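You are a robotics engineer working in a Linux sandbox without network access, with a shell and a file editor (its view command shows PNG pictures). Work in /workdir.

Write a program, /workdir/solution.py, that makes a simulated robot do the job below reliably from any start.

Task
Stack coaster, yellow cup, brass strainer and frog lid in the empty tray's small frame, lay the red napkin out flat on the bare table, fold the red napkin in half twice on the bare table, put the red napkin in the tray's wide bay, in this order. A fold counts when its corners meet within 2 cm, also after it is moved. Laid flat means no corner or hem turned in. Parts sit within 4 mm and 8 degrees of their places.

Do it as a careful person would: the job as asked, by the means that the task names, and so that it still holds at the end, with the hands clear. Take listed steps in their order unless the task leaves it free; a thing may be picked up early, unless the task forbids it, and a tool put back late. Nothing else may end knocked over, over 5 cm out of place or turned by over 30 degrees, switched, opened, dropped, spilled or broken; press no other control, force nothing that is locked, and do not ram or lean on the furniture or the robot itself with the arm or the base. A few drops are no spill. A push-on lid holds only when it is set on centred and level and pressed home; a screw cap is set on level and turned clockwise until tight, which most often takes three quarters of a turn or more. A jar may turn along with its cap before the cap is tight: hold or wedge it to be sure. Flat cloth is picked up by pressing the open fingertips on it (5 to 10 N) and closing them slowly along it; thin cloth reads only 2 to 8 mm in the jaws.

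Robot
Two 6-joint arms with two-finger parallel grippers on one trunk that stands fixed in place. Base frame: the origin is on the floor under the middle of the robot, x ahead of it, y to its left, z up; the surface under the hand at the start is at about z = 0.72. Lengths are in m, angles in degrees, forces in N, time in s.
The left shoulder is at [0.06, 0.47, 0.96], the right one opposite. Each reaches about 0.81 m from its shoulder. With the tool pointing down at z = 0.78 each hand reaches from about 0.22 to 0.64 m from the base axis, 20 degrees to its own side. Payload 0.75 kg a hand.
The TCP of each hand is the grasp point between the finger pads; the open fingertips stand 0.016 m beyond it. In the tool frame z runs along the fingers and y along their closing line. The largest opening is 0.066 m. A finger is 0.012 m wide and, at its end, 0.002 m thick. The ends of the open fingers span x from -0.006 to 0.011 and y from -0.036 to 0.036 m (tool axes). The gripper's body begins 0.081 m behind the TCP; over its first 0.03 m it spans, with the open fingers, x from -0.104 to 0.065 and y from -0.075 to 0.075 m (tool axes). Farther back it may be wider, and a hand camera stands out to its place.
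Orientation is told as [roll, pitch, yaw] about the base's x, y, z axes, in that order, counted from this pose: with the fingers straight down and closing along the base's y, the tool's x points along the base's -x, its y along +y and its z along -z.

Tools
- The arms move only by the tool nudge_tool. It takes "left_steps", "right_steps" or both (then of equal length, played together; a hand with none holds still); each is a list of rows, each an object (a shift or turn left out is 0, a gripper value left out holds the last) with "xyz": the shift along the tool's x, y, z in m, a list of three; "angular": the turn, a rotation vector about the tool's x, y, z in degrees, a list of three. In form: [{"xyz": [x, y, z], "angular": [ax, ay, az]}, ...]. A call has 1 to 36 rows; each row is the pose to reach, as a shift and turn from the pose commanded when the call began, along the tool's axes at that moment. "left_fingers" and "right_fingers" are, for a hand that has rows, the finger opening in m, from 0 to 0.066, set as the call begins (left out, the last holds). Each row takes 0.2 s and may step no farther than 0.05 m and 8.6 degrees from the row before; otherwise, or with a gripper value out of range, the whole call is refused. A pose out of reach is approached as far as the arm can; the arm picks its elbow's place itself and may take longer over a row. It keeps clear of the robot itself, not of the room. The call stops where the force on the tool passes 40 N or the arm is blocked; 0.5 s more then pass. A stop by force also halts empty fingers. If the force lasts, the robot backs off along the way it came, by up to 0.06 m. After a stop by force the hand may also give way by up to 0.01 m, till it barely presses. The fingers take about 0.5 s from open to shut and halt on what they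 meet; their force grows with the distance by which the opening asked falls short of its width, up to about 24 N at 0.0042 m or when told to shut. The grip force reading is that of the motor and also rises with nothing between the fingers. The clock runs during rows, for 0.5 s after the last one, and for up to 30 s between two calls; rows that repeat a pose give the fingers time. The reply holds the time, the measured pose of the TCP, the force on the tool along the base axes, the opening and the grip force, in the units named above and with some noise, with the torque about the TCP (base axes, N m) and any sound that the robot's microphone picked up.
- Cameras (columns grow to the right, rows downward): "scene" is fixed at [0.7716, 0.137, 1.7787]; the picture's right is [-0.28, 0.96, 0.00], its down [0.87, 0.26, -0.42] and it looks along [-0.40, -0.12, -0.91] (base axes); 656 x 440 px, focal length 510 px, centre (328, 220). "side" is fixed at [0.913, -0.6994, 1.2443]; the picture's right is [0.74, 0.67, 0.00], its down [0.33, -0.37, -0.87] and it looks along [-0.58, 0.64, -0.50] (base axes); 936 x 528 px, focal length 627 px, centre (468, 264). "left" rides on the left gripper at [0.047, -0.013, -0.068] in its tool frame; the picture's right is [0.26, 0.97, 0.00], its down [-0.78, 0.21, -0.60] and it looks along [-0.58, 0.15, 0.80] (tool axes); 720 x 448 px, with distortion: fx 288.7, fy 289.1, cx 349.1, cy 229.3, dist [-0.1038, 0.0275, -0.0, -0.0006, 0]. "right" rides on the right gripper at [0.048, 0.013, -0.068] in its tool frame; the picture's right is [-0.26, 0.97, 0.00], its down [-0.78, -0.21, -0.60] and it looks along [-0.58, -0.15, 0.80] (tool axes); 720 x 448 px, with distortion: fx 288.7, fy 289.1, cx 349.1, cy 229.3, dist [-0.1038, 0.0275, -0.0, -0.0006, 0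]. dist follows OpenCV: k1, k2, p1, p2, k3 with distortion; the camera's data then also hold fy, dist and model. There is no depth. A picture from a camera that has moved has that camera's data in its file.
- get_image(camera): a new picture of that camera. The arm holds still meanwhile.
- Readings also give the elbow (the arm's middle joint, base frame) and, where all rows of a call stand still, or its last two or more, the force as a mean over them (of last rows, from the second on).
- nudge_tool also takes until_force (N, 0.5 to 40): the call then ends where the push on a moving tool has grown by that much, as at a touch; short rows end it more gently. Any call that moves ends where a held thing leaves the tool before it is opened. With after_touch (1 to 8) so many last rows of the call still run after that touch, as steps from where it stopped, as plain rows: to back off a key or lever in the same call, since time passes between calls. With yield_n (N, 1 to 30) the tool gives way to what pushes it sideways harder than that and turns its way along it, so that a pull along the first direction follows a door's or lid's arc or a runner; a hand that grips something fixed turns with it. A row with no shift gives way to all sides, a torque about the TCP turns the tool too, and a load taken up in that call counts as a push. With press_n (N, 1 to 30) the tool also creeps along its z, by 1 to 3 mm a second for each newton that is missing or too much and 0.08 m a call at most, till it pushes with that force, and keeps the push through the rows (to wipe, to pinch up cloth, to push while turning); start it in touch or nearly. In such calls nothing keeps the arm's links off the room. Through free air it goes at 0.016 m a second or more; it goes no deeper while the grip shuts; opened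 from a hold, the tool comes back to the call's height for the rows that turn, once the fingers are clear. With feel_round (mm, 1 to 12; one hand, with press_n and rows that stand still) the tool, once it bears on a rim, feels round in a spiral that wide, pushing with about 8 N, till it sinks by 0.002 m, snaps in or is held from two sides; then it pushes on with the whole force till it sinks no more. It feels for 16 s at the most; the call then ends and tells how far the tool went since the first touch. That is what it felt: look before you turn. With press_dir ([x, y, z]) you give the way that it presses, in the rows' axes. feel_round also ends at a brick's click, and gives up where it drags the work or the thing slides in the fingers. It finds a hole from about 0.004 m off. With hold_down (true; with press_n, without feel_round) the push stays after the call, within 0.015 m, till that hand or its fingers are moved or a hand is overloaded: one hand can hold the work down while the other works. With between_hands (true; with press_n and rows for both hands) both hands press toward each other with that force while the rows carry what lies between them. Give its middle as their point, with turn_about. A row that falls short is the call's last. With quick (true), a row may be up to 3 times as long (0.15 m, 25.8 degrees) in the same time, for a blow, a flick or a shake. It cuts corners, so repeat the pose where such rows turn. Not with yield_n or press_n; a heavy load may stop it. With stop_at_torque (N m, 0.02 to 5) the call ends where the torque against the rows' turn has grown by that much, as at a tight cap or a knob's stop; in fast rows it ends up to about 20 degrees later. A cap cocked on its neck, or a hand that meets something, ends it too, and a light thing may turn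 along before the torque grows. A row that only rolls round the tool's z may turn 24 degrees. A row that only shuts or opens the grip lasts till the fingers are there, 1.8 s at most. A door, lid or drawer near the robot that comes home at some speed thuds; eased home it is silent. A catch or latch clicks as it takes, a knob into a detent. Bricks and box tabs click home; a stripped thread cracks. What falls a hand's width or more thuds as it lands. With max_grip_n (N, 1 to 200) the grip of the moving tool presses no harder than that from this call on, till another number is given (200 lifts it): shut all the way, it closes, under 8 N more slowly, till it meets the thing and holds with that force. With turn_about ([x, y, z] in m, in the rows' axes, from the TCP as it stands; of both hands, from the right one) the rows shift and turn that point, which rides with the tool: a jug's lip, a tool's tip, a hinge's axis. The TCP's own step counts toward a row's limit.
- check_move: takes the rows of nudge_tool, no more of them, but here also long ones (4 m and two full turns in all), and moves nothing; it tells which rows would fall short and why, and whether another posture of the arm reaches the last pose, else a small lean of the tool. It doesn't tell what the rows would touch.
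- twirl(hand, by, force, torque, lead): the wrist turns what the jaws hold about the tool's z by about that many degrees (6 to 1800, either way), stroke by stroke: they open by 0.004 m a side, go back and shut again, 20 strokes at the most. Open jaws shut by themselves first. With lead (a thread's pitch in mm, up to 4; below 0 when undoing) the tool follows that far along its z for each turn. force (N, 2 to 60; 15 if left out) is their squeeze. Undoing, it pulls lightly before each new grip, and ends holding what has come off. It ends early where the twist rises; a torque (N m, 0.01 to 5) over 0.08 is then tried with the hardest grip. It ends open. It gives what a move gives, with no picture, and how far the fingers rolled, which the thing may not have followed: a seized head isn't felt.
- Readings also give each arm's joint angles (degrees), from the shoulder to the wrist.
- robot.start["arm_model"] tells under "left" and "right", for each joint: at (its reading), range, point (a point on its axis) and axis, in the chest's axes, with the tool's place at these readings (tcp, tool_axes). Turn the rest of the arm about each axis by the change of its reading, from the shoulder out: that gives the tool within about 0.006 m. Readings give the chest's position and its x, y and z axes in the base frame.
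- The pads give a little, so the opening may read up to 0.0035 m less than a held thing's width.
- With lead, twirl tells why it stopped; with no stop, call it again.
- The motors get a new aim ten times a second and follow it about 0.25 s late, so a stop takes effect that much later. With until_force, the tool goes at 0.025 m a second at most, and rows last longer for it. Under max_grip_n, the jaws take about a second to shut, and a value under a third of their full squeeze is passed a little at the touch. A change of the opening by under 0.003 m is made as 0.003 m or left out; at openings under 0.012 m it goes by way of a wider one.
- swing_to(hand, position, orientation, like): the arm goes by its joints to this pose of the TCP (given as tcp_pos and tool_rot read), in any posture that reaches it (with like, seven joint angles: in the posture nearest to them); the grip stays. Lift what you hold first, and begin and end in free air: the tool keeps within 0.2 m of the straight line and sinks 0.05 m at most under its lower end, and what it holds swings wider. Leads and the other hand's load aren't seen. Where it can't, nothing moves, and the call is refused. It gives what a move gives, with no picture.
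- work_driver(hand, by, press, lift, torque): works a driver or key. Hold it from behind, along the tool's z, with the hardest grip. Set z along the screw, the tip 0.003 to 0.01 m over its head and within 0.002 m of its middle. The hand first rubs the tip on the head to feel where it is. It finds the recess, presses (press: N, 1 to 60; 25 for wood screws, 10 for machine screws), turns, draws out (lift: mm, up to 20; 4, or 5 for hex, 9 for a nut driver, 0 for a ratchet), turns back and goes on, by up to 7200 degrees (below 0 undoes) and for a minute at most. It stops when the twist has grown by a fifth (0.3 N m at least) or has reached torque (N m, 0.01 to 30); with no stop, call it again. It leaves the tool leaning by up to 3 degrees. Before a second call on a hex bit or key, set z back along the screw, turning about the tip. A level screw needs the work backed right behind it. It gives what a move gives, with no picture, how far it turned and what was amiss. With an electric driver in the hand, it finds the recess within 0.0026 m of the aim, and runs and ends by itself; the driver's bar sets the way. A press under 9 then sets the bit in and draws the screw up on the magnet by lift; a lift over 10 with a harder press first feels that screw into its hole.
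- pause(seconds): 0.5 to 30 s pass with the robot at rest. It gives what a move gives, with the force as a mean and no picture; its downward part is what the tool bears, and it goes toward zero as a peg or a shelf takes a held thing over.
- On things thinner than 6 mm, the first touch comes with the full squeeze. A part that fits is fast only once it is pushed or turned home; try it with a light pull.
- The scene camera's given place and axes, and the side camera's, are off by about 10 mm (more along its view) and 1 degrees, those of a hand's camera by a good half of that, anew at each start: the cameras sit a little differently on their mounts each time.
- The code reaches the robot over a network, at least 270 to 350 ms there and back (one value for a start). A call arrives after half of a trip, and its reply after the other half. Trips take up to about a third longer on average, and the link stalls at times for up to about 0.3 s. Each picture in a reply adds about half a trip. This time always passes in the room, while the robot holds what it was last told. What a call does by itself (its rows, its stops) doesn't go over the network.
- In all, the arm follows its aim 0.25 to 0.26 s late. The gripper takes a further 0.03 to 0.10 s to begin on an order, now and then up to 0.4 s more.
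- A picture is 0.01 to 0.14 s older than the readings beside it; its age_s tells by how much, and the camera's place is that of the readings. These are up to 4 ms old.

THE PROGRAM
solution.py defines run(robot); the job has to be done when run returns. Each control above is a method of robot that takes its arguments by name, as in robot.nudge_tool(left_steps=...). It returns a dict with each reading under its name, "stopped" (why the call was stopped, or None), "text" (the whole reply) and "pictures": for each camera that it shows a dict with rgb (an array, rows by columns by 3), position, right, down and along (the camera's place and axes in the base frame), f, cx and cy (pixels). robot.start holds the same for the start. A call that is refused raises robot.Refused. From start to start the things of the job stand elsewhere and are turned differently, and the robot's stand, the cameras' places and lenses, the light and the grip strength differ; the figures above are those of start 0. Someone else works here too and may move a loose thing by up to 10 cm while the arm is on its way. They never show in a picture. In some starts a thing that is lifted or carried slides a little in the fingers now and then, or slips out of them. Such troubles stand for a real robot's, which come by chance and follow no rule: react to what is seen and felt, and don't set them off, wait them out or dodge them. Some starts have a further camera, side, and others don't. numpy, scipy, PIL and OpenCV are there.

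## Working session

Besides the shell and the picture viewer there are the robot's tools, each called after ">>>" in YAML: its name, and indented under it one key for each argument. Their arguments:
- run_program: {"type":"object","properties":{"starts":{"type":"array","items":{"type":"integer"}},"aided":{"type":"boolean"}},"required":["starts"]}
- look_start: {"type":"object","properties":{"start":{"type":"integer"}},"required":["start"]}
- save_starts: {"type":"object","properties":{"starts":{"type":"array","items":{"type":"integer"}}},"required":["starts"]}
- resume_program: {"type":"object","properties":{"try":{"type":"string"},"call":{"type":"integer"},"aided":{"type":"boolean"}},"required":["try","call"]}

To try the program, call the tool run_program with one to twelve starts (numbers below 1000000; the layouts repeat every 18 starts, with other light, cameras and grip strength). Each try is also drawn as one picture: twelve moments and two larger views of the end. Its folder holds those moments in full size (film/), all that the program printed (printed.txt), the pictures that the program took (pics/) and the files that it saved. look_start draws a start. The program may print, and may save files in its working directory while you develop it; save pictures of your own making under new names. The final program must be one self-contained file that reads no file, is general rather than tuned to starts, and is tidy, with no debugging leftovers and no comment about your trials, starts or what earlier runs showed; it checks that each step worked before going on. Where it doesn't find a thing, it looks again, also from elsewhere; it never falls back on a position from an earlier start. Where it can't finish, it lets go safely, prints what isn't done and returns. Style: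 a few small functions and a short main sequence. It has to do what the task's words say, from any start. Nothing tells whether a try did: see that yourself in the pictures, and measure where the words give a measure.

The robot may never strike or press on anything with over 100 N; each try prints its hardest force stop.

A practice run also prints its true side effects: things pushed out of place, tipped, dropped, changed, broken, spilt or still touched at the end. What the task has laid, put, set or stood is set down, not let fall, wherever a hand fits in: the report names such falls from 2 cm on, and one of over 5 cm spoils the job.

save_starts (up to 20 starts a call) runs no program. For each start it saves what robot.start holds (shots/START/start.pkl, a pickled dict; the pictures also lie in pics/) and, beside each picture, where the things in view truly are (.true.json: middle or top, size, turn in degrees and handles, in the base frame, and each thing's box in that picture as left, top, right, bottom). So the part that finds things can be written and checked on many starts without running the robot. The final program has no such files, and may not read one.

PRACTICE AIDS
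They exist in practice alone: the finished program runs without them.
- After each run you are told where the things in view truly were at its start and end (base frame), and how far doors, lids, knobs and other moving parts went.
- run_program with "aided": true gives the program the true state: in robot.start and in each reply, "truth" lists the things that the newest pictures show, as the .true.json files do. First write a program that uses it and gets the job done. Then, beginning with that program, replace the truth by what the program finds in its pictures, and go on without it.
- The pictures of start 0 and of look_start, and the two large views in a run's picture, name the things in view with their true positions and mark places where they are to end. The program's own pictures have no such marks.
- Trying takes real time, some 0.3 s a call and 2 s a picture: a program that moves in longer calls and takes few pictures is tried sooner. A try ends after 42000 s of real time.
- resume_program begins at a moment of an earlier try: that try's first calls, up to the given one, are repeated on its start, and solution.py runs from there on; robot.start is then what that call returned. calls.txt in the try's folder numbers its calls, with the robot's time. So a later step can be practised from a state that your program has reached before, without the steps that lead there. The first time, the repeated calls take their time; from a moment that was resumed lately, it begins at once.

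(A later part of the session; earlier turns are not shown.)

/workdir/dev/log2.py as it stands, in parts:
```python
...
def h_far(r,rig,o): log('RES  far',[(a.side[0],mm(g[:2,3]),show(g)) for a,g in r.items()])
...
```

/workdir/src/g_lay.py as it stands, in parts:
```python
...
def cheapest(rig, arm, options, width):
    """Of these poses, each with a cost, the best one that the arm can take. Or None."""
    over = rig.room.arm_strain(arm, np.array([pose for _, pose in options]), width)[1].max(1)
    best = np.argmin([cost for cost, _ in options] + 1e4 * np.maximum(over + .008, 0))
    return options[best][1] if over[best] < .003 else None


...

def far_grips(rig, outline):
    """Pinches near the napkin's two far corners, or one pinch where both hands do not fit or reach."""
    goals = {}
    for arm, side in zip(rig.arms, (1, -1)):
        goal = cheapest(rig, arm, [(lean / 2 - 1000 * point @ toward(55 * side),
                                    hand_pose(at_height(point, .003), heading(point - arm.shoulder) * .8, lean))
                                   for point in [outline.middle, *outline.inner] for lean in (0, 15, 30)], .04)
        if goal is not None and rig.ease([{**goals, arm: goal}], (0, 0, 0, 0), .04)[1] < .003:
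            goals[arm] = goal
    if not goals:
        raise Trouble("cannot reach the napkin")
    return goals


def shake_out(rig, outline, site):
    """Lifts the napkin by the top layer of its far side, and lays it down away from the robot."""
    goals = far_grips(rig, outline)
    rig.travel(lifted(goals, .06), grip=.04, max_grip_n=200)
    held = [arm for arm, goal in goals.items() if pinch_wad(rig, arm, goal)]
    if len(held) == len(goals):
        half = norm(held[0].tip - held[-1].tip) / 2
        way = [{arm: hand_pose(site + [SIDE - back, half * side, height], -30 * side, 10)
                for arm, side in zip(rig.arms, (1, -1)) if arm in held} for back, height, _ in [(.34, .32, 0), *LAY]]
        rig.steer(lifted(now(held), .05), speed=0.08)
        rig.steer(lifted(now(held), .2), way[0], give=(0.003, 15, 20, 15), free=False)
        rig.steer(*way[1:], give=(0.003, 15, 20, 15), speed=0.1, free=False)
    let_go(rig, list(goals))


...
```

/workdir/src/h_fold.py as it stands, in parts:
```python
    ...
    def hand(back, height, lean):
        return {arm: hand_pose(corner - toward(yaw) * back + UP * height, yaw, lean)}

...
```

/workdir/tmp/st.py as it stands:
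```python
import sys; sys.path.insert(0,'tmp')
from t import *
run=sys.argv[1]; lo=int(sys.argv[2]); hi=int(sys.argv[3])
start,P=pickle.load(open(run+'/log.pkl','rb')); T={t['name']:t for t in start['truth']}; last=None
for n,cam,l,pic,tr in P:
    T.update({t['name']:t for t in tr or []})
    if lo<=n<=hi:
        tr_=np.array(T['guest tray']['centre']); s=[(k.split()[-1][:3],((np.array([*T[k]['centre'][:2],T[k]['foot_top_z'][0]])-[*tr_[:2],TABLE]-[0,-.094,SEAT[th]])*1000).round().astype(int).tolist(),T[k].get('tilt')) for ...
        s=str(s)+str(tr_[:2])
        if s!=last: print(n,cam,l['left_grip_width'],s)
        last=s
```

```bash
cd /workdir && cat src/f_cloth.py src/d_survey.py; cat dev/log2.py dev/var.py dev/x21.py dev/st.py dev/hooks.py
```

```text
# ---------------------------------------------------------------- seeing and gripping the napkin

SIDE = 0.268                 # length of a hem as it lies
HOLD = 0.121                 # half the distance between two hands that hold a hem by its corners


class Outline:
    """The napkin's outline in a square area of a picture, taken to lie at a height over the table."""

    def __init__(self, view, middle, half, height=0.003):
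        cell = max(0.0007, half / 280)
        points = grid(middle[:2] - half, middle[:2] + half, cell, height)
        tints, seen = view.from_above(points)
        red = ndimage.binary_opening(seen & (tints[..., 0] - tints[..., 1] > .4))
        rims = cv2.findContours(red.astype(np.uint8), cv2.RETR_EXTERNAL, cv2.CHAIN_APPROX_NONE)[0]
        rim = max(rims, key=cv2.contourArea, default=np.zeros((1, 1, 2), np.int32))
        column, row = rim[:, 0].T
        run = np.r_[0, np.cumsum(norm(np.diff(points[row, column], axis=0)))]
        even = np.searchsorted(run, np.arange(0, run[-1] + 1e-6, 0.001)).clip(0, len(run) - 1)
        self.rim = points[row, column][even]
        self.real = ndimage.binary_erosion(seen, iterations=4)[row, column][even]
        self.area = cv2.contourArea(rim) * cell ** 2
        inside = cv2.fillPoly(np.zeros(red.shape, np.uint8), [rim], 1)
        self.middle = points[inside > 0].mean(0)
        self.inner = points[::4, ::4][ndimage.distance_transform_edt(inside)[::4, ::4] * cell > .026]

    def tips(self, span=22, widest=125):
        """Its corners anticlockwise, each a point and the heading into the cloth, as judged over span mm of rim."""
        back, ahead = (unit(np.roll(self.rim, step, 0) - self.rim) for step in (span, -span))
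        sharp = np.where(np.cross(ahead, back)[:, 2] > 0, dot(back, ahead), -1) + 1e-9 * np.arange(len(back))
        peaks = (sharp == ndimage.maximum_filter1d(sharp, 2 * span, mode="wrap")) & (sharp > np.cos(np.radians(widest)))
        found = []
        for index in np.flatnonzero(peaks & ndimage.minimum_filter1d(self.real, span, mode="wrap")):
            near, inward = np.take(self.rim, index + np.arange(-6, 7), 0, mode="wrap"), back[index] + ahead[index]
            found.append((near[np.argmin(near @ inward)], heading(inward)))
        return found

    def tip_near(self, point, within, **options):
        """The corner that is nearest to a point, or None."""
        near = [tip for tip in self.tips(**options) if norm((tip[0] - point)[:2]) < within]
        return min(near, key=lambda tip: norm((tip[0] - point)[:2]), default=None)

    def farthest(self, corner, way):
        """The point of the rim near a corner that lies farthest along a way; None if that is out of sight."""
        near = norm((self.rim - corner)[:, :2]) < .045
        index = np.argmax(self.rim @ way + near)
        return self.rim[index] if near[index] and self.real[index] else None

    def fills(self, length, width, slack):
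        """Whether it is about a rectangle of this size."""
        size = sorted(cv2.minAreaRect(self.rim[:, :2].astype(np.float32))[1])
        return np.allclose(size, [width, length], atol=slack) and self.area > (.92 - 6 * slack) * size[0] * size[1]

    def corners(self):
        """Its outermost points near left, near right, far right and far left."""
        yaw = wrap(cv2.minAreaRect(self.rim[:, :2].astype(np.float32))[2], 90)
        return np.array([self.rim[np.argmax(self.rim @ toward(yaw + 135 + 90 * k))] for k in range(4)])


def overview(rig, height=0.003):
    """The napkin's outline in the scene picture."""
    return Outline(look_over(rig), np.array([rig.room.edge + .2, TRAY.place[1] - .3]), 0.5, height)


def pinch_pose(tip, inward, bite, yaw, lean):
    """The fingertips on the table either side of a corner, reaching in from its tip as far as the bite."""
    pose = hand_pose([0, 0, 0], yaw, lean)
    end = apply(pose, np.outer(np.linspace(-.006, .011, 18), [1, 0, 0]))
    low = end[:, 2].min()
    return shifted(pose, at_height(tip + toward(inward) * (bite - max(end[end[:, 2] < low + .003] @ toward(inward))), -low))


def stance(rig, arm, tip, inward, width=0.05, bite=0.023, lean=10, outward=False):
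    """What the easiest pinch of a corner costs, and its pose as a function of the corner's place."""
    options = [(2 * abs(turn_) + abs(tilt - lean), inward + 180 * outward + turn_, tilt)
               for turn_ in range(-30, 31, 5) for tilt in range(-20, 51, 5)]
    poses = np.array([pinch_pose(tip, inward, bite, yaw, tilt) for _, yaw, tilt in options])
    over = rig.room.arm_strain(arm, poses, width)[1].max(1)
    brink = poses[:, 0, 3] - np.abs(poses[:, 0, 1]) * width / 2 < rig.room.edge
    costs = np.array([cost for cost, *_ in options]) + 3000 * np.maximum(over + .003, 0) + NO_WAY * (brink | (over > .005))
    return costs.min(), lambda place: pinch_pose(place, inward, bite, *options[costs.argmin()][1:])


def has_cloth(*arms):
    return all(.0006 < arm.width < .012 for arm in arms)


def close_ups(rig, corners, width):
    """Looks at a corner with each hand, and returns where they truly are; None if one is not there."""
    rig.travel({arm: aimed(at_height(tip, 0), yaw, -5, .08) for arm, (tip, yaw) in corners.items()}, over=.1, grip=width)
    found = {arm: Outline(rig.look(arm), tip, .07).tip_near(tip, .03) for arm, (tip, _) in corners.items()}
    return found if all(found.values()) else None


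def sweep(rig, goals, width):
    """Sets the open fingertips on the table and shuts them on the cloth between them."""
    rig.steer(lifted(goals, .03), give=(0.003, 10, 10, 5), grip=width, max_grip_n=200)
    rig.lower(goals, hover=.014, within=.002)
    for arm in goals:
        rig.press(arm, 6, 3)
        arm.floor = np.clip(arm.tip[2] - goals[arm][2, 3] + .001, -.005, .002)
        for force in (6, 4, 3):
            if arm.width > .012:
                rig.press(arm, force, 2, grip=0)
    return has_cloth(*goals)


def pinch_corners(rig, corners):
    """Takes a corner of a single layer in each hand."""
    found = close_ups(rig, {arm: (tip, heading(stance(rig, arm, tip, inward)[1](tip)[:3, 1]) - 90)
                            for arm, (tip, inward) in corners.items()}, 0.05)
    if found is None:
        return False
    plans = {arm: stance(rig, arm, found[arm][0], corners[arm][1]) for arm in found}
    return all(cost < NO_WAY for cost, _ in plans.values()) and sweep(
        rig, {arm: pose(found[arm][0]) for arm, (_, pose) in plans.items()}, 0.05)


def let_go(rig, arms, width=0.045):
    rig.stay(arms, grip=width)
    rig.steer(lifted(now(arms), .05), give=FREE, speed=0.08)


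def hem(rig, site, ahead, height, lean):
    """Both hands holding a hem by its corners, ahead of a point and at a height."""
    return {arm: hand_pose(site + [ahead, HOLD * side, height + arm.floor], -45 * side, lean)
            for arm, side in zip(rig.arms, (1, -1))}


# ---------------------------------------------------------------- the survey

def park(rig, arms=None):
    """Takes the hands up and out of the scene camera's way."""
    goals = {arm: hand_pose([.16, .22 * side, .97], -70 * side) for arm, side in zip(rig.arms, (1, -1))
             if arm in (arms or rig.arms) and norm(arm.tip - [.16, .22 * side, .97]) > 0.03}
    if goals:
        rig.travel(goals, grip=OPEN)


def find_crate(view):
    """The corner of the tall yellow crate that is nearest to the work, or None."""
    red, yellow, light = np.moveaxis(view.tints - view.mount.wood, -1, 0)
    labels, _ = ndimage.label(ndimage.binary_opening((yellow - 1.5 * red + light.clip(0) / 2 > .4) & (view.clear > 0)))
    sizes = np.bincount(labels[labels > 0], minlength=1)
    if sizes.max() < 1200:
        return None
    pixels = np.argwhere(labels == sizes.argmax())[:, ::-1]
    rim, foot = (np.percentile(view.ground(pixels, height), 0.2, axis=0) for height in (0.31, 0))
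    return np.maximum(rim, foot - 0.012)


def find_edge(view):
    """How far ahead the table begins."""
    points = grid([TRAY.place[0] - .17, DISH.place[1] + .13], TRAY.place - [.085, .15, 0], .003)
    tints = np.median(view.from_above(points)[0], 1) * [3, 3, 1]
    return points[1 + norm(tints[2:] - tints[:-2]).argmax(), 0, 0] + .005


def mark(room, *things):
    """Tells the room where these things stand."""
    for thing in things:
        top = thing.hull[:, 2].max() + (0.025 if thing is LID else 0.002)
        room.put(thing.name, thing.place + UP * top / 2, [*thing.half, top / 2], thing.yaw)


def furnish(room, view, margin):
    """Tells the room where the table's edge, the tray, the dish and the crate are."""
    room.edge = find_edge(view)
    mark(room, TRAY, DISH)
    corner = find_crate(view)
    if corner is not None:
        room.put("crate", at_height(corner + 0.2, 0.155), np.array([.2, .2, .155]) + margin)


def find_parts(view, parts, low, high):
    """Puts each part where it matches best and no other has been found. Returns those found."""
    view, found = copy.copy(view), []
    view.clear = view.clear.copy()
    for part in parts:
        pose, score = part.spot(view, low, high)
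        if score > 0.55:
            part.put(pose)
            found.append(part)
            cv2.fillConvexPoly(view.clear, cv2.convexHull(view.project(apply(pose, part.hull)).astype(np.int32)), 0)
    return found


def first_look(rig):
    """Finds all things roughly in the scene picture."""
    for attempt in range(3):
        view = rig.look()
        missing = []
        for thing, low, high in ((TRAY, [.2, 0], [.65, .6]), (DISH, [.2, -.6], [.75, 0])):
            pose, score = thing.spot(view, low, high, cell=0.004)
            thing.put(pose)
            missing += [thing] * bool(score < 0.45)
        found = find_parts(view, PARTS, [TRAY.place[0] - .14, DISH.place[1] + .13], TRAY.place + [.35, .02, 0])
        missing += [part for part in PARTS if part not in found]
        if not missing:
            return view
    raise Trouble("cannot find the " + ", ".join(thing.name for thing in missing))


def tour(rig):
    """Pictures of the things from both hands, in many postures."""
    near = sorted((part.place for part in PARTS), key=lambda place: norm(place - rig.right.shoulder))
    tray, dish, middle = TRAY.place, DISH.place, (near[0] + near[1]) / 2
    stops = [((tray, 0, 0, .24), (near[0], 30, 35, .2)),
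             ((tray, 35, 0, .15), (middle, 70, 40, .14)),
             ((tray - [0, .06, 0], -20, 15, .1), (near[0], 120, 20, .12)),
             ((tray, -70, -10, .17), (dish, 90, 15, .15)),
             ((near[2], -30, 35, .16), (dish, 0, 0, .2)),
             ((middle, -100, 30, .13), (dish, -45, 15, .11)),
             ((near[0], -30, 15, .11), (dish, 20, -20, .13))]
    views = []
    for stop in stops:
        rig.travel({arm: aimed(*aim) for arm, aim in zip(rig.arms, stop)}, over=0.09)
        views += [rig.look(arm) for arm in rig.arms]
    return views


def fingertips(arm, views):
    """A term that ties a hand's camera to its open fingertips, which are dark in all its pictures."""
    view = views[0]
    light = np.sort([view.rgb.max(2) for view in views], 0)[-2]
    dark = np.argwhere(ndimage.binary_opening(light < 0.6 * np.exp(arm.wood[2]), np.ones((2, 2))))[:, ::-1]
    tips = np.array([[.006, side * (view.width / 2 + .0005), 0] for side in (-1, 1)])

    def pixels(points):
        return view.project(apply(view.hand, points))

    near = [dark[norm(dark - pixel) < 60] for pixel in pixels(tips)]
    if not all(map(len, near)):
        raise Trouble(f"cannot see the {arm.side} fingertips")
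    found = [part[np.argmax(part @ way)] for part, way in zip(near, pixels(tips * [1, .97, 1] + UP * .002) - pixels(tips))]
    return lambda: np.repeat(pixels(tips) - found, 25), arm


def sighting(thing, view):
    """A term that ties a thing to where its colour shows in a picture, or None."""
    if not view.shows(thing.place, 0.55):
        return None
    pose, score = thing.spot(view, thing.place - .06, thing.place + .06, cell=0.004, yaw=thing.yaw)
    pixel = view.project(pose[:3, 3] + UP * thing.height)
    return (lambda: view.project(thing.place + UP * thing.height) - pixel, view.mount, thing) if score > 0.6 else None


def calibrate(rig, views):
    """Finds the errors of the arms and the cameras, together with the places of the things."""
    unknowns = [*rig.arms, rig.stand, *THINGS]
    tips = [fingertips(arm, [view for view in views if view.mount is arm]) for arm in rig.arms]
    adjust(tips, unknowns, 5)
    sightings = [term for view in views for thing in THINGS if (term := sighting(thing, view))]
    for scale in (12, 5, 2, 2):
        adjust(tips + sightings, unknowns, scale)
    for reach in (16, 16, 12, 12, 10, 8, 8, 6, 6, 5, 4, 4, 3, 3):
        edges = [thing.edges(view, reach) for view in views for thing in THINGS if view.shows(thing.place, 0.55)]
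        adjust(tips + [term for term, _ in edges], unknowns, max(reach / 4, 0.6), rounds=2)
    return np.mean([share for _, share in edges])


def survey(rig):
    """Finds all things and calibrates the arms and the cameras on them."""
    for attempt in range(2):
        park(rig)
        scene = first_look(rig)
        furnish(rig.room, scene, 0.035)
        if calibrate(rig, [scene, *tour(rig)]) > 0.45:
            return furnish(rig.room, scene, 0.003)
    raise Trouble("the cameras do not agree on where the things are")


def look_over(rig):
    """A scene picture with the hands out of the way. Finds the tray and the dish again if they have moved."""
    park(rig)
    view = rig.look()
    for thing in (TRAY, DISH):
        pose, score = thing.spot(view, thing.place - .12, thing.place + .12, cell=0.004)
        if score > 0.45 and norm(pose[:3, 3] - thing.place) > .015:
            thing.put(pose)
            thing.fit([view])
            mark(rig.room, thing)
    return view
def h_draw(r,rig,o,site): c=tc(); log('RES heap',mm(c-site),tn())
wrapfn('draw_out',h_draw)
def h_shake(r,rig,o,site): c=tc(); log('RES shake',mm(c-site),tn()); top(look_over(rig),c.mean(0),r=.22)
wrapfn('shake_out',h_shake)
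def h_far(r,rig,o): log('RES  far',[(a.side[0],mm(g[:2,3]),show(g)) for a,g in r.items()])
wrapfn('far_grips',h_far)
def h_near(r,rig,o): c=tc(False); log('RES  near',r and [(nearest(c,t[0]),mm([min(norm((c-t[0])[:,:2]))])) for t in r])
wrapfn('near_hem',h_near)
def rectof(o):
    (_,wh,a)=cv2.minAreaRect(o.rim[:,:2].astype(np.float32)); c=o.corners(); return mm(sorted(wh)),round(wrap(a,90)),round(o.area/wh[0]/wh[1],2),mm(norm(c-np.roll(c,1,0)))
_lo=look_over
def look_over(rig): HAS['view']=_lo(rig); return HAS['view']
def h_over(r,rig,h=None):
    HAS['ol']=r; log('RES  overview',round(r.area,4),*rectof(r),tn())
wrapfn('overview',h_over)
def h_close(r,rig,corners,w):
    c=tc(False); log('RES  close',r and [(a.side[0],nearest(c,t[0]),mm(t[0]-c[nearest(c,t[0])]),round(t[1])) for a,t in r.items()])
wrapfn('close_ups',h_close)
def h_sweep(r,rig,goals,w):
    c=tc(); c=c[HAS['o1']] if w>.06 else c
    log('RES  sweep',r,[(a.side[0],a.width,show(g),mm(a.tip-g[:3,3]),[mm((p-a.tip)@a.pose[:3,:3]) for p in c if norm(p-a.tip)<.05]) for a,g in goals.items()])
< truncated lines 307-313 >
...HAS.get('o1'),**X)
    if P.get('stop')==t: raise Trouble('stop')
def h_lay(r,rig):
    r=HAS['ol'].corners(); c=tc(False); o=[nearest(c,p) for p in r]; HAS['o1']=[o[k] for k in (0,3,1,2)]; c=c[o]
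    log('RES laid',o,mm(norm(c-np.roll(c,1,0))),mm(norm(c-np.roll(c,2,0))[:2]),mm(c[:,2]-TABLE),tn()); shot()
TOPS=[]
def top(view,mid,h=.003,r=.16):
    x,y=np.meshgrid(np.arange(r,-r,-r/150),np.arange(r,-r,-r/150),indexing='ij'); pts=np.dstack([x+mid[0],y+mid[1],0*x+TABLE+h])
    im=sample(view.rgb,view.project(pts)).copy(); TOPS.append(im); cv2.imwrite(f'top{len(TOPS):02d}.png',im[...,::-1])
def shot(): top(HAS['view'],HAS['ol'].middle)
def mtilt(a): return round(float(np.degrees(np.arcsin(a.pose[2,1]))),1)
def DBG(n,*a):
    rig=HAS['rig']
    if n=='before':
        goals,w=a; ax=unit(goals[rig.left][:3,1]*[1,1,0]); HAS['ax']=ax=ax*np.sign(ax[0]+ax[1]); c=HAS['c0']=tc(); L,R_=rig.arms; HAS['tl']={x:[mtilt(x)] for x in rig.arms}
        HAS['own']=own=(L,L,R_,R_) if abs(ax[0])>.7 else [max(rig.arms,key=lambda x:goals[x][0,3])]*4; log('RES  before',mm([(c[i]-goals[x][:3,3])@ax for i,x in zip(HAS['o1'],own)]))
    if n=='stage':
        for x in rig.arms: HAS['tl'][x].append(mtilt(x))
        log('RES   st',[mm((x.tip-g[:3,3])@g[:3,:2]) for x,g in a[0].items()])
    if n=='land': log('RES   land',a[0].side[0],mm((a[0].tip-a[1][:3,3])@a[1][:3,:3]),mtilt(a[0]))
    if n=='drawn': log('RES  drawn',a[0].side[0],mm(a[1]))
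    if n=='grips': log('RES  grips',a[0],mm([a[1],norm(a[2][0]-a[2][1])]))
    if n=='down': HAS['end']=a[0]; log('RES  down',a[0][:2].round(3),mm([norm(rig.left.tip-rig.right.tip)]),[show(x.pose) for x in rig.arms],[x.width for x in rig.arms])
def h_f1(r,rig):
    c=tc(); o=HAS['o1']; log('RES F1',r,'T-B left',mm(c[o[1]]-c[o[0]]),'right',mm(c[o[3]]-c[o[2]])); shot()
def h_pl(r,rig,goals,*_):
    c=tc(); ax=HAS['ax']; o=HAS['o1']; log('RES  tilts',*HAS['tl'].values())
    log('RES pinch',[round(a.width*1000,1) for a in rig.arms],'hand',mm([(a.tip-g[:3,3])@ax for a,g in goals.items()]),'moved',mm((c-HAS['c0'])[o]@ax),'now',mm([(c[i]-x.tip)@ax for i,x in zip(o,HAS['own'])]))
wrapfn('pinch_line',h_pl)
def dfz(c,out,side):
    q=((c[HAS['o1']]-at_height(c.mean(0),0))@level([0,0,0],out)[:3,:3]).T
    return f"3D {wide(c)} xy {wide(c*[1,1,0])} diag {mm(q[0])} fan {mm(q[1]*side)} z {mm(q[2])}"
def h_f2(r,rig,side): log('RES F2',r,side,dfz(tc(),45*side,side)); shot()
def h_sq(r,rig,side): log('RES SQ',r,dfz(tc(),45,side)); shot()
def dg(c,o,yaw): return mm((c[HAS['o1']]-o)@level([0,0,0],yaw)[:3,:3])
def h_oc(r,rig,arm,g,out): c=tc(False); log('RES  corner',r is not None and (mm(r-g)[:2],dg(c,r,out)))
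wrapfn('open_corner',h_oc)
def h_lift(r,rig,arm,side): c=tc(); log('RES  lifted',r,wide(c),arm.width,[mm((p-arm.tip)@arm.pose[:3,:3]) for p in c[HAS['o1']]])
wrapfn('lift_packet',h_lift)
def h_stow(r,rig):
    top(HAS['view'],apply(TRAY.pose,[0,.02,0]),.01); c=tc(); t=SPY[0].T['red napkin']; g=(TRAY.place-tfoot(TRAY))*[1,1,0]; bay=apply(TRAY.pose,[0,.044,0])
    b=(np.array(t['corners'])+g-bay)[:,:2]; log('RES STOW',dfz(c,-45,1),'box',mm(b.min(0)),mm(b.max(0)),tn())
wrapfn('stow',h_stow)
def staged(name,hook,tag):
    wrapfn(name,hook); f=globals()[name]
    def g(rig,*a):
        r=f(rig,*a)
        if r is None or r: sv(tag,args=a)
        return r
    globals()[name]=g
staged('lay_out',h_lay,'laid'); staged('fold_once',h_f1,'t1'); staged('fold_again',h_f2,'t2'); staged('square_up',h_sq,'sq')
VAR=dict(y1=[.045,.045,-.045],iron=[0,1],tries=[2])
def variant(robot):
    r=np.random.default_rng(int(robot.start['pictures']['scene']['rgb'].sum())); return {k:v[int(r.integers(len(v)))] for k,v in VAR.items()}
def run(robot):
    P.update(popq() if robot.start['t']>1 else variant(robot)); log('RES P',P)
    R,rig,tag,X=begin(robot,P.get('force')); HAS.update(rig=rig,o1=X.get('o1'))
    try:
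        if tag is None:
            survey(rig)
            for p in PARTS: stack(rig,p)
            park(rig); rig.look(); log('RES final',[trel(p)[:2] for p in PARTS]); sv('stacked'); tag='stacked'
        if P.get('shake'): shake_out(rig,overview(rig),lay_site(rig.room)); tag='stacked'
        if tag=='t1':
            side=1 if overview(rig).middle[1]>0 else -1; X['args']=(side,); tag='t2' if fold_again(rig,side) else 'stacked'
        if tag=='t2': tag='sq' if square_up(rig,*X.get('args',(X.get('side'),))) else 'stacked'
        if tag!='sq': fold_napkin(rig)
        stow(rig)
    except Trouble as e: log('RES Trouble',e); tc()
    except Exception: log('RES Error',traceback.format_exc()[-600:])
    dump(R)
# ---- states and cloth logging
def skey(r): return f"/workdir/states/{r['t']:.1f}_{r['left_joint angles'][0]:.0f}_{r['right_joint angles'][1]:.0f}.pkl"
def save(rig,tag,**extra):
    R=SPY[0]; rig.stay(rig.arms); M=(*rig.arms,rig.stand)
    pickle.dump(dict(err=[a.error for a in M],poses=[th.pose for th in THINGS],boxes=rig.room.boxes,edge=rig.room.edge,woods=[a.wood for a in M],model=R.start['arm_model'],n=R.n,tag=tag,extra=extra,floor=[a.floor for a in rig.arms],play=[a.play for a in rig.arms],sent=[a.sent for a in rig.arms]),open(skey(R.last),'wb'))
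    log('RES state',tag,R.n)
def begin(robot,force=None):
    R=Spy(robot); SPY.append(R)
    if R.start['t']<1: return R,Rig(R),None,{}
    import glob
    key=lambda f:np.array([float(x) for x in f.split('/')[-1][:-4].split('_')])
    fs=sorted(glob.glob('/workdir/states/*.pkl'),key=lambda f:np.abs(key(f)-key(skey(R.start))).sum())
    if force: fs=glob.glob(f'/workdir/states/{force}*.pkl')
    log('state file',fs[0],skey(R.start))
    S=pickle.load(open(fs[0],'rb')); R.start=dict(R.start); R.start['arm_model']=S['model']; rig=Rig(R); R.n=S['n']
    for a,e,w in zip((*rig.arms,rig.stand),S['err'],S['woods']): a.error,a.wood=e,w
    for th,p in zip(THINGS,S['poses']): th.put(p)
    for a,p,s in zip(rig.arms,S.get('play',[]),S.get('sent',[])):
        if not force: a.play,a.sent=p,s
    for a,f in zip(rig.arms,S.get('floor',[])): a.floor=f
    rig.room.boxes,rig.room.edge=S['boxes'],S['edge']
    return R,rig,S['tag'],S['extra']
HAS={}
def tc(pic=True):
    """true corners in the model's frame"""
    R=SPY[0]
    if pic:
        if HAS.get('side',True):
            try: R.get_image(camera='side')
            except Exception: HAS['side']=False; R.n-=0
        if not HAS.get('side',True): R.get_image(camera='scene')
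    if 'red napkin' not in R.T: return np.zeros((4,3))
    g=(TRAY.place-tfoot(TRAY))*[1,1,0]
    return np.array(R.T['red napkin']['own_corners'])+np.nan_to_num(g)
def tn(): t=SPY[0].T.get('red napkin',{}); return t.get('lies_open'),t.get('top_z')
def sloc(st,v): v=np.asarray(v); return mm([v@st.along,v@st.across,v[2]])
def nearest(c,p): return int(np.argmin(norm((c-p)[:,:2])))
def wide(c): return int(max(norm(a-b) for a in c for b in c)*1000)
# ---- dev hooks
import sys, re, pickle, os, time, builtins, traceback
np.set_printoptions(precision=4,suppress=True,linewidth=200)
T0=time.time(); LOGF=open('dev.txt','w')
def log(*a):
    print(*a,file=LOGF); LOGF.flush()
class Spy:
    def __init__(s,robot):
        s.r=robot; s.start=robot.start; s.Refused=robot.Refused; s.n=0; s.T={}; s.last=robot.start; s.see(robot.start); s.pics=[]
    def see(s,r):
        for t in r.get('truth',[]) or []: s.T[t['name']]=t
    def nudge_tool(s,**k):
        s.n+=1; r=s.r.nudge_tool(**k); s.see(r); s.last=r
        hs=[h for h in ('left','right') if h+'_steps' in k]
        log(f"#{s.n} t={r['t']} rt={time.time()-T0:.0f}",len(k[hs[0]+'_steps']),{a:b for a,b in k.items() if 'steps' not in a},*[f"{h[0]}:{r[h+'_tcp_pos']}{r[h+'_tool_rot']} F{r[h+'_force']} w{r[h+'_grip_width']}" for h in hs],r['stopped'] or '',[l for l in r['text'].split('\n') if not re.match(r't:|(left|right)_(tcp_pos|tool_rot|force|torque|grip_width|grip_force|joint angles|elbow):|chest |stops so|\w+ joints allow',l)] or '')
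        return r
    def get_image(s,**k):
        s.n+=1; r=s.r.get_image(**k); s.see(r); log(f'#{s.n} pic',k)
        s.pics.append((s.n,k['camera'],{a:b for a,b in s.last.items() if a not in('pictures','arm_model')},{a:b for a,b in r['pictures'][k['camera']].items() if a!='rgb'},r.get('truth')))
        return r
    def __getattr__(s,a):
        def f(**k):
            s.n+=1; r=getattr(s.r,a)(**k); log(f'#{s.n}',a,r['text'][:300] if a=='check_move' else ''); return r
        return f
def load_cal(rig,run):
    for arm in rig.arms:
        p=pickle.load(open(f'/workdir/{run}/p2_{arm.side}.pkl','rb'))[0]
        arm.error=np.r_[p[:6],p[18:21],p[6:12]]
        arm.error[4]+=p[16]*0.0
def nap(R,*cams):
    for c in cams or ['scene']: R.get_image(camera=c)
    t=R.T['red napkin']; log('NAP',t['own_corners'],t['lies_open'],t['top_z']); return np.array(t['own_corners'])
JL=[]
_move=Rig.move
def _spy_move(self,*st,**k):
    pre={a:(a.joints.copy(),a.play.copy()) for a in st[0]}; ok=_move(self,*st,**k)
    for a,g in st[-1].items():
        log('   miss',a.side[0],((a.tip-g[:3,3])*1000).round(1))
    return ok
Rig.move=_spy_move
def devrig(robot,run='runs/003_start0',start=0):
    R=Spy(robot)
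    if 'arm_model' not in R.start:
        log('no arm model'); R.start=dict(R.start); R.start['arm_model']=pickle.load(open(f'/workdir/shots/{start}/start.pkl','rb'))['arm_model']
    rig=Rig(R)
    if run: load_cal(rig,run)
    import glob,json
    T={t['name']:t for f in glob.glob(f'/workdir/shots/{start}/pics/*.true.json') for t in json.load(open(f))['things']}
    t=np.array(T['guest tray']['centre']); d=T['bamboo dish']; room=rig.room
    room.put('tray',t,[.095,.14,.008]); room.put('stack',[t[0],t[1]-.0915,.775],[.026,.026,.055])
    room.put('dish',d['centre'],[.086,.086,.011],d['yaw']); room.put('crate',[t[0]+.115+.2,t[1]+.04+.2,.875],[.2,.2,.155])
    return R,rig
def diag(c,i):
    d=unit(unit((c[i-1]-c[i])*[1,1,0])+unit((c[(i+1)%4]-c[i])*[1,1,0])); return d
def sides(c): return (norm((c-np.roll(c,-1,0))[:,:2])*1000).round(), (norm((c-np.roll(c,2,0))[:2,:2])*1000).round()
def hview(R,arm): return View(R.get_image(camera=arm.side)['pictures'][arm.side],arm)
def redpts(v,h=.002):
    t=v.tints-v.mount.wood; m=((t[...,0]-t[...,1]>.3)&(v.rgb[...,0]>50)&(t[...,1]<.05)).astype(np.uint8); m=cv2.morphologyEx(m,cv2.MORPH_OPEN,np.ones((3,3)))
    cs=cv2.findContours(m,cv2.RETR_EXTERNAL,cv2.CHAIN_APPROX_NONE)[0]
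    return v.ground(max(cs,key=cv2.contourArea)[:,0],h)
def popq():
    L=open('/workdir/dev/q.txt').read().strip().split('\n'); open('/workdir/dev/q.txt','w').write('\n'.join(L[1:])+'\n'); log('RES Q',L[0]); return eval(L[0])
EDGE=.011; FLOOR={'left':.0005,'right':.005}
def cpose(p,yaw,lean):
    g=hand_pose(np.zeros(3),yaw,lean); return shifted(g,np.array(p)-apply(g,[EDGE,0,0]))
def spose(a,corner,yaw,lean,bite,z=0):
    for le in np.arange(lean,61,2.):
        inn=min(.017,.003/np.tan(np.radians(max(le,1))))
        g=cpose(at_height(np.array([corner[0],corner[1],0])+toward(yaw)*(bite-inn),FLOOR[a.side]+z),yaw,le)
        if norm(apply(g,[0,0,-.216])-a.shoulder)<.572: return g
    log('RES FAR',a.side,corner,yaw,z); return g
def up(G,z): return {a:shifted(g,UP*z) for a,g in G.items()}
def dsweep(R,rig,G,w=.05,press=6,pic=False,**k):
    rig.move(up(G,.06),up(G,.02),grip=w); rig.move(up(G,-.001),speed=.05,free=False)
    for a,g in G.items():
        d0=(a.tip-g[:3,3])*1000
        rig.press(a,press,3); d1=(a.tip-g[:3,3])*1000
        if pic: R.get_image(camera=a.side)
        rig.press(a,press,2,0)
        log('RES sweep',a.side,d0.round(),d1.round(),((a.tip-g[:3,3])*1000).round(),'w',a.width)
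        if pic: R.get_image(camera=a.side)
    return all(a.width>.0006 for a in G)
def pair(rig,mid,psi,half,z,lean,bite=.023,spread=45):
    """poses that put the held corners at mid +- half across heading psi"""
    mid=np.array([mid[0],mid[1],0]); le=lean if np.ndim(lean) else (lean,lean)
    return {a:spose(a,mid+s*half*toward(psi+90),psi-s*spread,l,bite,z) for a,s,l in zip(rig.arms,(1,-1),le)}
def seecorner(R,a,guess,yaw,h=.004,r=.05):
    P=redpts(hview(R,a),h); P=P[norm((P-guess)[:,:2])<r]; p=P[np.argmin(P@toward(yaw))]; log('RES see',a.side,((p-guess)*1000).round()[:2]); return p
def scenepts(R):
    return redpts(View(R.get_image(camera='scene')['pictures']['scene'],Stand()))
def span(rig): return norm(rig.left.tip-rig.right.tip)
def rpose(a,p,yaw,lean):
    """nearest pose in reach"""
    best=None
    for dy in (0,10,-10,20,-20,30,-30,40,-40):
        for le in np.arange(lean,50,3.):
            g=hand_pose(p,yaw+dy,le)
            if norm(apply(g,[0,0,-.216])-a.shoulder)<.57:
                cost=abs(dy)+1.2*(le-lean)
                if best is None or cost<best[0]: best=(cost,g)
                break
    if best is None: log('RES FAR',a.side,p); return g
    return best[1]
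def tips(rig,mid,psi,half,z,lean,spread=45):
    return {a:rpose(a,at_height(np.array([*mid[:2],0])+s*half*toward(psi+90),z+FLOOR[a.side]),psi-s*spread,lean) for a,s in zip(rig.arms,(1,-1))}
def spread4(c): return (max(norm(a-b) for a in c for b in c)*1000).round(), ((c-c.mean(0))*1000).round().tolist()
def tilted(tip,yaw,to,tilt):
    """heading yaw, fingers tilted toward heading `to`"""
    return frame(turn(-toward(to+90)*np.radians(tilt))@hand_pose(tip,yaw)[:3,:3],tip)
def mm(v): return (np.asarray(v)*1000).round().astype(int).tolist()
def loc(v,psi): return mm(np.asarray(v)@level([0,0,0],psi)[:3,:3])
def show(P):
    z=P[:3,2]; return f"hd{heading(P[:3,1])-90:.0f} t{np.degrees(np.arccos(min(1,-z[2]))):.0f}>{heading(z):.0f}"
_ease=Rig.ease
def _spy_ease(self,st,*a,**k):
    e,w=_ease(self,st,*a,**k); log('RES  STRAIN' if w>.003 and sys._getframe(1).f_code.co_name=='steer' else '   ease',round(w*1000,1),[show(p) for p in e[-1].values()]); return e,w
Rig.ease=_spy_ease
def rolled(a,low,h,tilt,w,cam=1):
    """lower fingertip at low, pointing toward heading h"""
    v=toward(h)*np.cos(np.radians(tilt))+UP*np.sin(np.radians(tilt))
    return tilted(np.array(low)+v*(w/2+.002),h+90*cam,h,tilt)
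NAMES={'guest tray':TRAY,'bamboo dish':DISH,'wooden coaster':COASTER,'yellow guest cup':CUP,'brass strainer':STRAINER,'frog lid':LID}

TN={v:k for k,v in NAMES.items()}; SPY=[]
def tfoot(th):
    t=SPY[0].T.get(TN[th]); return np.array([*t['centre'][:2],t['foot_top_z'][0]]) if t else np.full(3,np.nan)
def trel(th):
    """true foot relative to the true seat"""
    t=SPY[0].T.get(TN[th]); return mm(tfoot(th)-tfoot(TRAY)-[0,-.094,SEAT[th]]),t.get('tilt'),round(wrap(t['yaw']+90,180),1) if th is COASTER else ''
def wrapfn(name,after):
    f=globals()[name]
    def g(*a,**k):
        try: r=f(*a,**k)
        except Trouble as e: log('RES',name,'Trouble',e); raise
        try: after(r,*a,**k)
        except Exception: log('RES hookerr',traceback.format_exc()[-300:])
        return r
    globals()[name]=g
def dump(R): pickle.dump(({k:v for k,v in R.start.items() if k!='pictures'},R.pics),open('log.pkl','wb'))
```

```bash
cd /workdir && python3 - <<'E'
import re
s=open('src/g_lay.py').read()
s=s.replace('''    for arm, side in zip(rig.arms, (1, -1)):
        goal = cheapest(rig, arm, [(lean / 2''','''    for arm, side in sorted(zip(rig.arms, (1, -1)), key=lambda hand: -hand[1] * site[1]):
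        goal = cheapest(rig, arm, [(lean / 2''')
s=s.replace('def far_grips(rig, outline):','def far_grips(rig, outline, site):').replace('goals = far_grips(rig, outline)','goals = far_grips(rig, outline, site)')
open('src/g_lay.py','w').write(s)
s=open('dev/log2.py').read()
s=s.replace('def h_far(r,rig,o):','def h_far(r,rig,o,site):')
open('dev/log2.py','w').write(s)
E
cat tmp/dry2.py | head -60; SH=1 timeout 200 python3 tmp/dry2.py 9 2>&1 | tail -20
```

```text
import sys; sys.path.insert(0,'tmp')
from dry import *
import lib
G=[]
def DBG(n,*a):
    if n=='grips': G.append(f"{a[0]}{a[1]*1000:.0f}")
    if n=='down':
        ends.append(a[0]); G.append(' '.join(show(x.pose) for x in r.arms)+str(a[0][:2].round(2)))
        FO.C=a[0]+(np.array([[-.012,.135,0],[-.012,-.135,0],[.122,-.135,0],[.122,.135,0]]) if norm(FO.C[0]-FO.C[3])>.2 else np.array([[-.012,.07,0],[-.012,-.07,0],[.122,-.07,0],[.122,.07,0]]))
def show(P):
    z=P[:3,2]; return f"hd{wrap(heading(P[:3,1])-90):.0f} t{np.degrees(np.arccos(min(1,-z[2]))):.0f}>{heading(z):.0f}"
lib.DBG=DBG
class FO(Outline):
    def __init__(s,view,mid,half,h=0):
        C=FO.C; s.rim=np.vstack([np.linspace(a,b,int(norm(a-b)*1000),endpoint=False) for a,b in zip(C,np.roll(C,-1,0))]); s.real=np.ones(len(s.rim),bool); s.area=1; s.middle=C.mean(0)
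        s.inner=grid(C.min(0)+.026,C.max(0)-.026,.007).reshape(-1,3)
lib.Outline=FO; lib.look_over=lambda rig:park(rig); lib.uneven=lambda *a:[]; lib.bear_down=lambda rig,s,f,grip=None:rig.stay(list(s),grip=grip)
_lp=lay_packet
def lp(rig,arm,corner,yaw): FO.C=at_height(corner,0)+np.array([[-.135,0,0],[-.135,-.135,0],[0,-.135,0],[0,0,0]]); G.append(str(corner[:2].round(2))); return _lp(rig,arm,corner,yaw)
lib.lay_packet=lp
ends=[]; lib.P.update(eval(os.environ.get('P','{}')))
for n in map(int,sys.argv[1:] or (0,2,3,5,6,9,10,12,16,17)):
    r=Dry(n); o=[]
    def step(name,f,*a):
        G.clear()
        if name[0]=='s' and name[1]=='h' and not os.environ.get('SH'): return
        try: v=f(r,*a); o.append(name+' '+r.stat()+('' if v or v is None else ' FALSE')+' '+''.join(G)*bool(os.environ.get('G'))); return v
        except Trouble as e: o.append(name+' !!'+str(e)[:12]+r.stat()+''.join(G)); park(r)
    for p in PARTS: p.put(seat(p))
    mark(r.room,*PARTS); park(r); r.reset(); site=lay_site(r.room); FO.C=site+np.array([[-.012,.134,0],[-.012,-.134,0],[.256,-.134,0],[.256,.134,0]])
    step('sh0',shake_out,overview(r),site)
    step('f1',fold_once); step('sh1',shake_out,overview(r),site); side=1 if FO.C[:,1].mean()>0 else -1
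    step('f2%+d'%side,fold_again,side); step('sh2',shake_out,overview(r),site); step('sq',square_up,side); step('stow',stow)
    print(n,' | '.join(o))
9 sh0 11/31/46  | f1 67/18/81  | sh1 7/37/46  | f2-1 34/18/162 S10  | sh2 7/56/42 S37  | sq 6/32/98  | stow 23/18/116 
```

```bash
cd /workdir && cat tmp/dry.py | head -50; ./build.sh dev/st.py dev/log2.py dev/var.py dev/x21.py
```

```text
import sys,os; sys.path.insert(0,'tmp')
from lib import *
class Dry(Rig):
    def __init__(s,n):
        Rig.__init__(s,Fake(startof(n))); T=truth(n); s.reset()
        for k,th in NAMES.items():
            th.put(level([*T[k]['centre'][:2],TABLE],wrap(T[k]['yaw']+90,90 if th is DISH else 180)))
        mark(s.room,TRAY,DISH); s.room.edge=TRAY.place[0]-.128; s.room.put('crate',at_height(TRAY.place+[.344,.231,0],.155),[.203,.203,.158])
    def reset(s): s.j4=s.j6=s.miss=s.worst=0; s.j5=99
    def stat(s):
        r=f"{s.j4:.0f}/{s.j5:.0f}/{s.j6:.0f}"+(f" MISS{s.miss*1000:.0f}" if s.miss>.002 else '')+(f" S{s.worst*1000:.0f}" if s.worst>.003 else ''); s.reset(); return r
    def ease(s,*a,**k):
        e,w=Rig.ease(s,*a,**k); s.worst=max(s.worst,w)
        if w>.003 and not k.get('alone') and os.environ.get('V'):
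            for i,g in enumerate(e):
                G={**now(s.arms),**g}; P={x:p[None] for x,p in G.items()}; W={x:x.width for x in G}; t=s.room.strain(P,W)[0]
                if t.max()>.003:
                    nb=len(Room.RADII); names=['span','near','bend','roll','wedge']+['table']*(nb-6)+[f'{b}{j}' for b in s.room.boxes for j in range(nb)]
                    names=[x.side[0]+':'+n for x in G for n in names]+[f'arms{j}' for j in range(nb)]
                    print('   ',i,len(e),[(names[j],round(t[j]*1000)) for j in np.argsort(-t)[:3]],[(p[:3,3].round(3).tolist(),round(heading(p[:3,1])-90),round(np.degrees(np.arccos(-p[2,2]))),round(heading(p[:3,2]))) for p in G.values()])
        return e,w
    def move(s,*st,speed=.14,grip=None,**k):
        for g in fill([now(st[0]),*st],.02,4):
            for a,p in g.items():
                a.joints,m=a.solve(p,a.joints); d=np.degrees(a.joints); s.miss=max(s.miss,m); s.j4=max(s.j4,abs(d[3])); s.j5=min(s.j5,d[4]); s.j6=max(s.j6,abs(d[5]))
                if grip is not None: a.width=max(grip,.003)
        return True
    def stay(s,arms,rows=1,grip=None,**k):
        for a in arms:
            if grip is not None: a.width=.053 if k.get('max_grip_n')==22 else max(grip,.003)
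    def look(s,arm=None): return None
def still_there(*a): return True
def in_hand(*a): pass
if __name__=='__main__':
  import lib; lib.still_there=still_there; lib.in_hand=in_hand
  for n in map(int,sys.argv[1:] or range(18)):
    r=Dry(n); o=[]
    try:
        park(r); tour(r); o.append('tour '+r.stat()); mark(r.room,*PARTS)
        for p in PARTS:
            del r.room.boxes[p.name]; c,*plan=plan_grip(r,p,p.pose,seat(p))
            if c>=NO_WAY: o.append(p.name[:3]+' NOWAY'); p.put(seat(p))
            else: shift(r,p,seat(p),*plan); o.append(f"{p.name[:3]} {plan[0].side[0]}{plan[1]},{plan[2]:.0f},{plan[3]:.0f} "+r.stat())
            mark(r.room,p)
        park(r); r.reset()
        class O: middle=DISH.place
        lib.overview=lambda *a:O; draw_out(r,lay_site(r.room)); o.append('draw '+r.stat()+str(r.right.tip[:2].round(2)))
    except Trouble as e: o.append(str(e)+r.stat())
    print(n,' | '.join(o))
1969 solution.py
```

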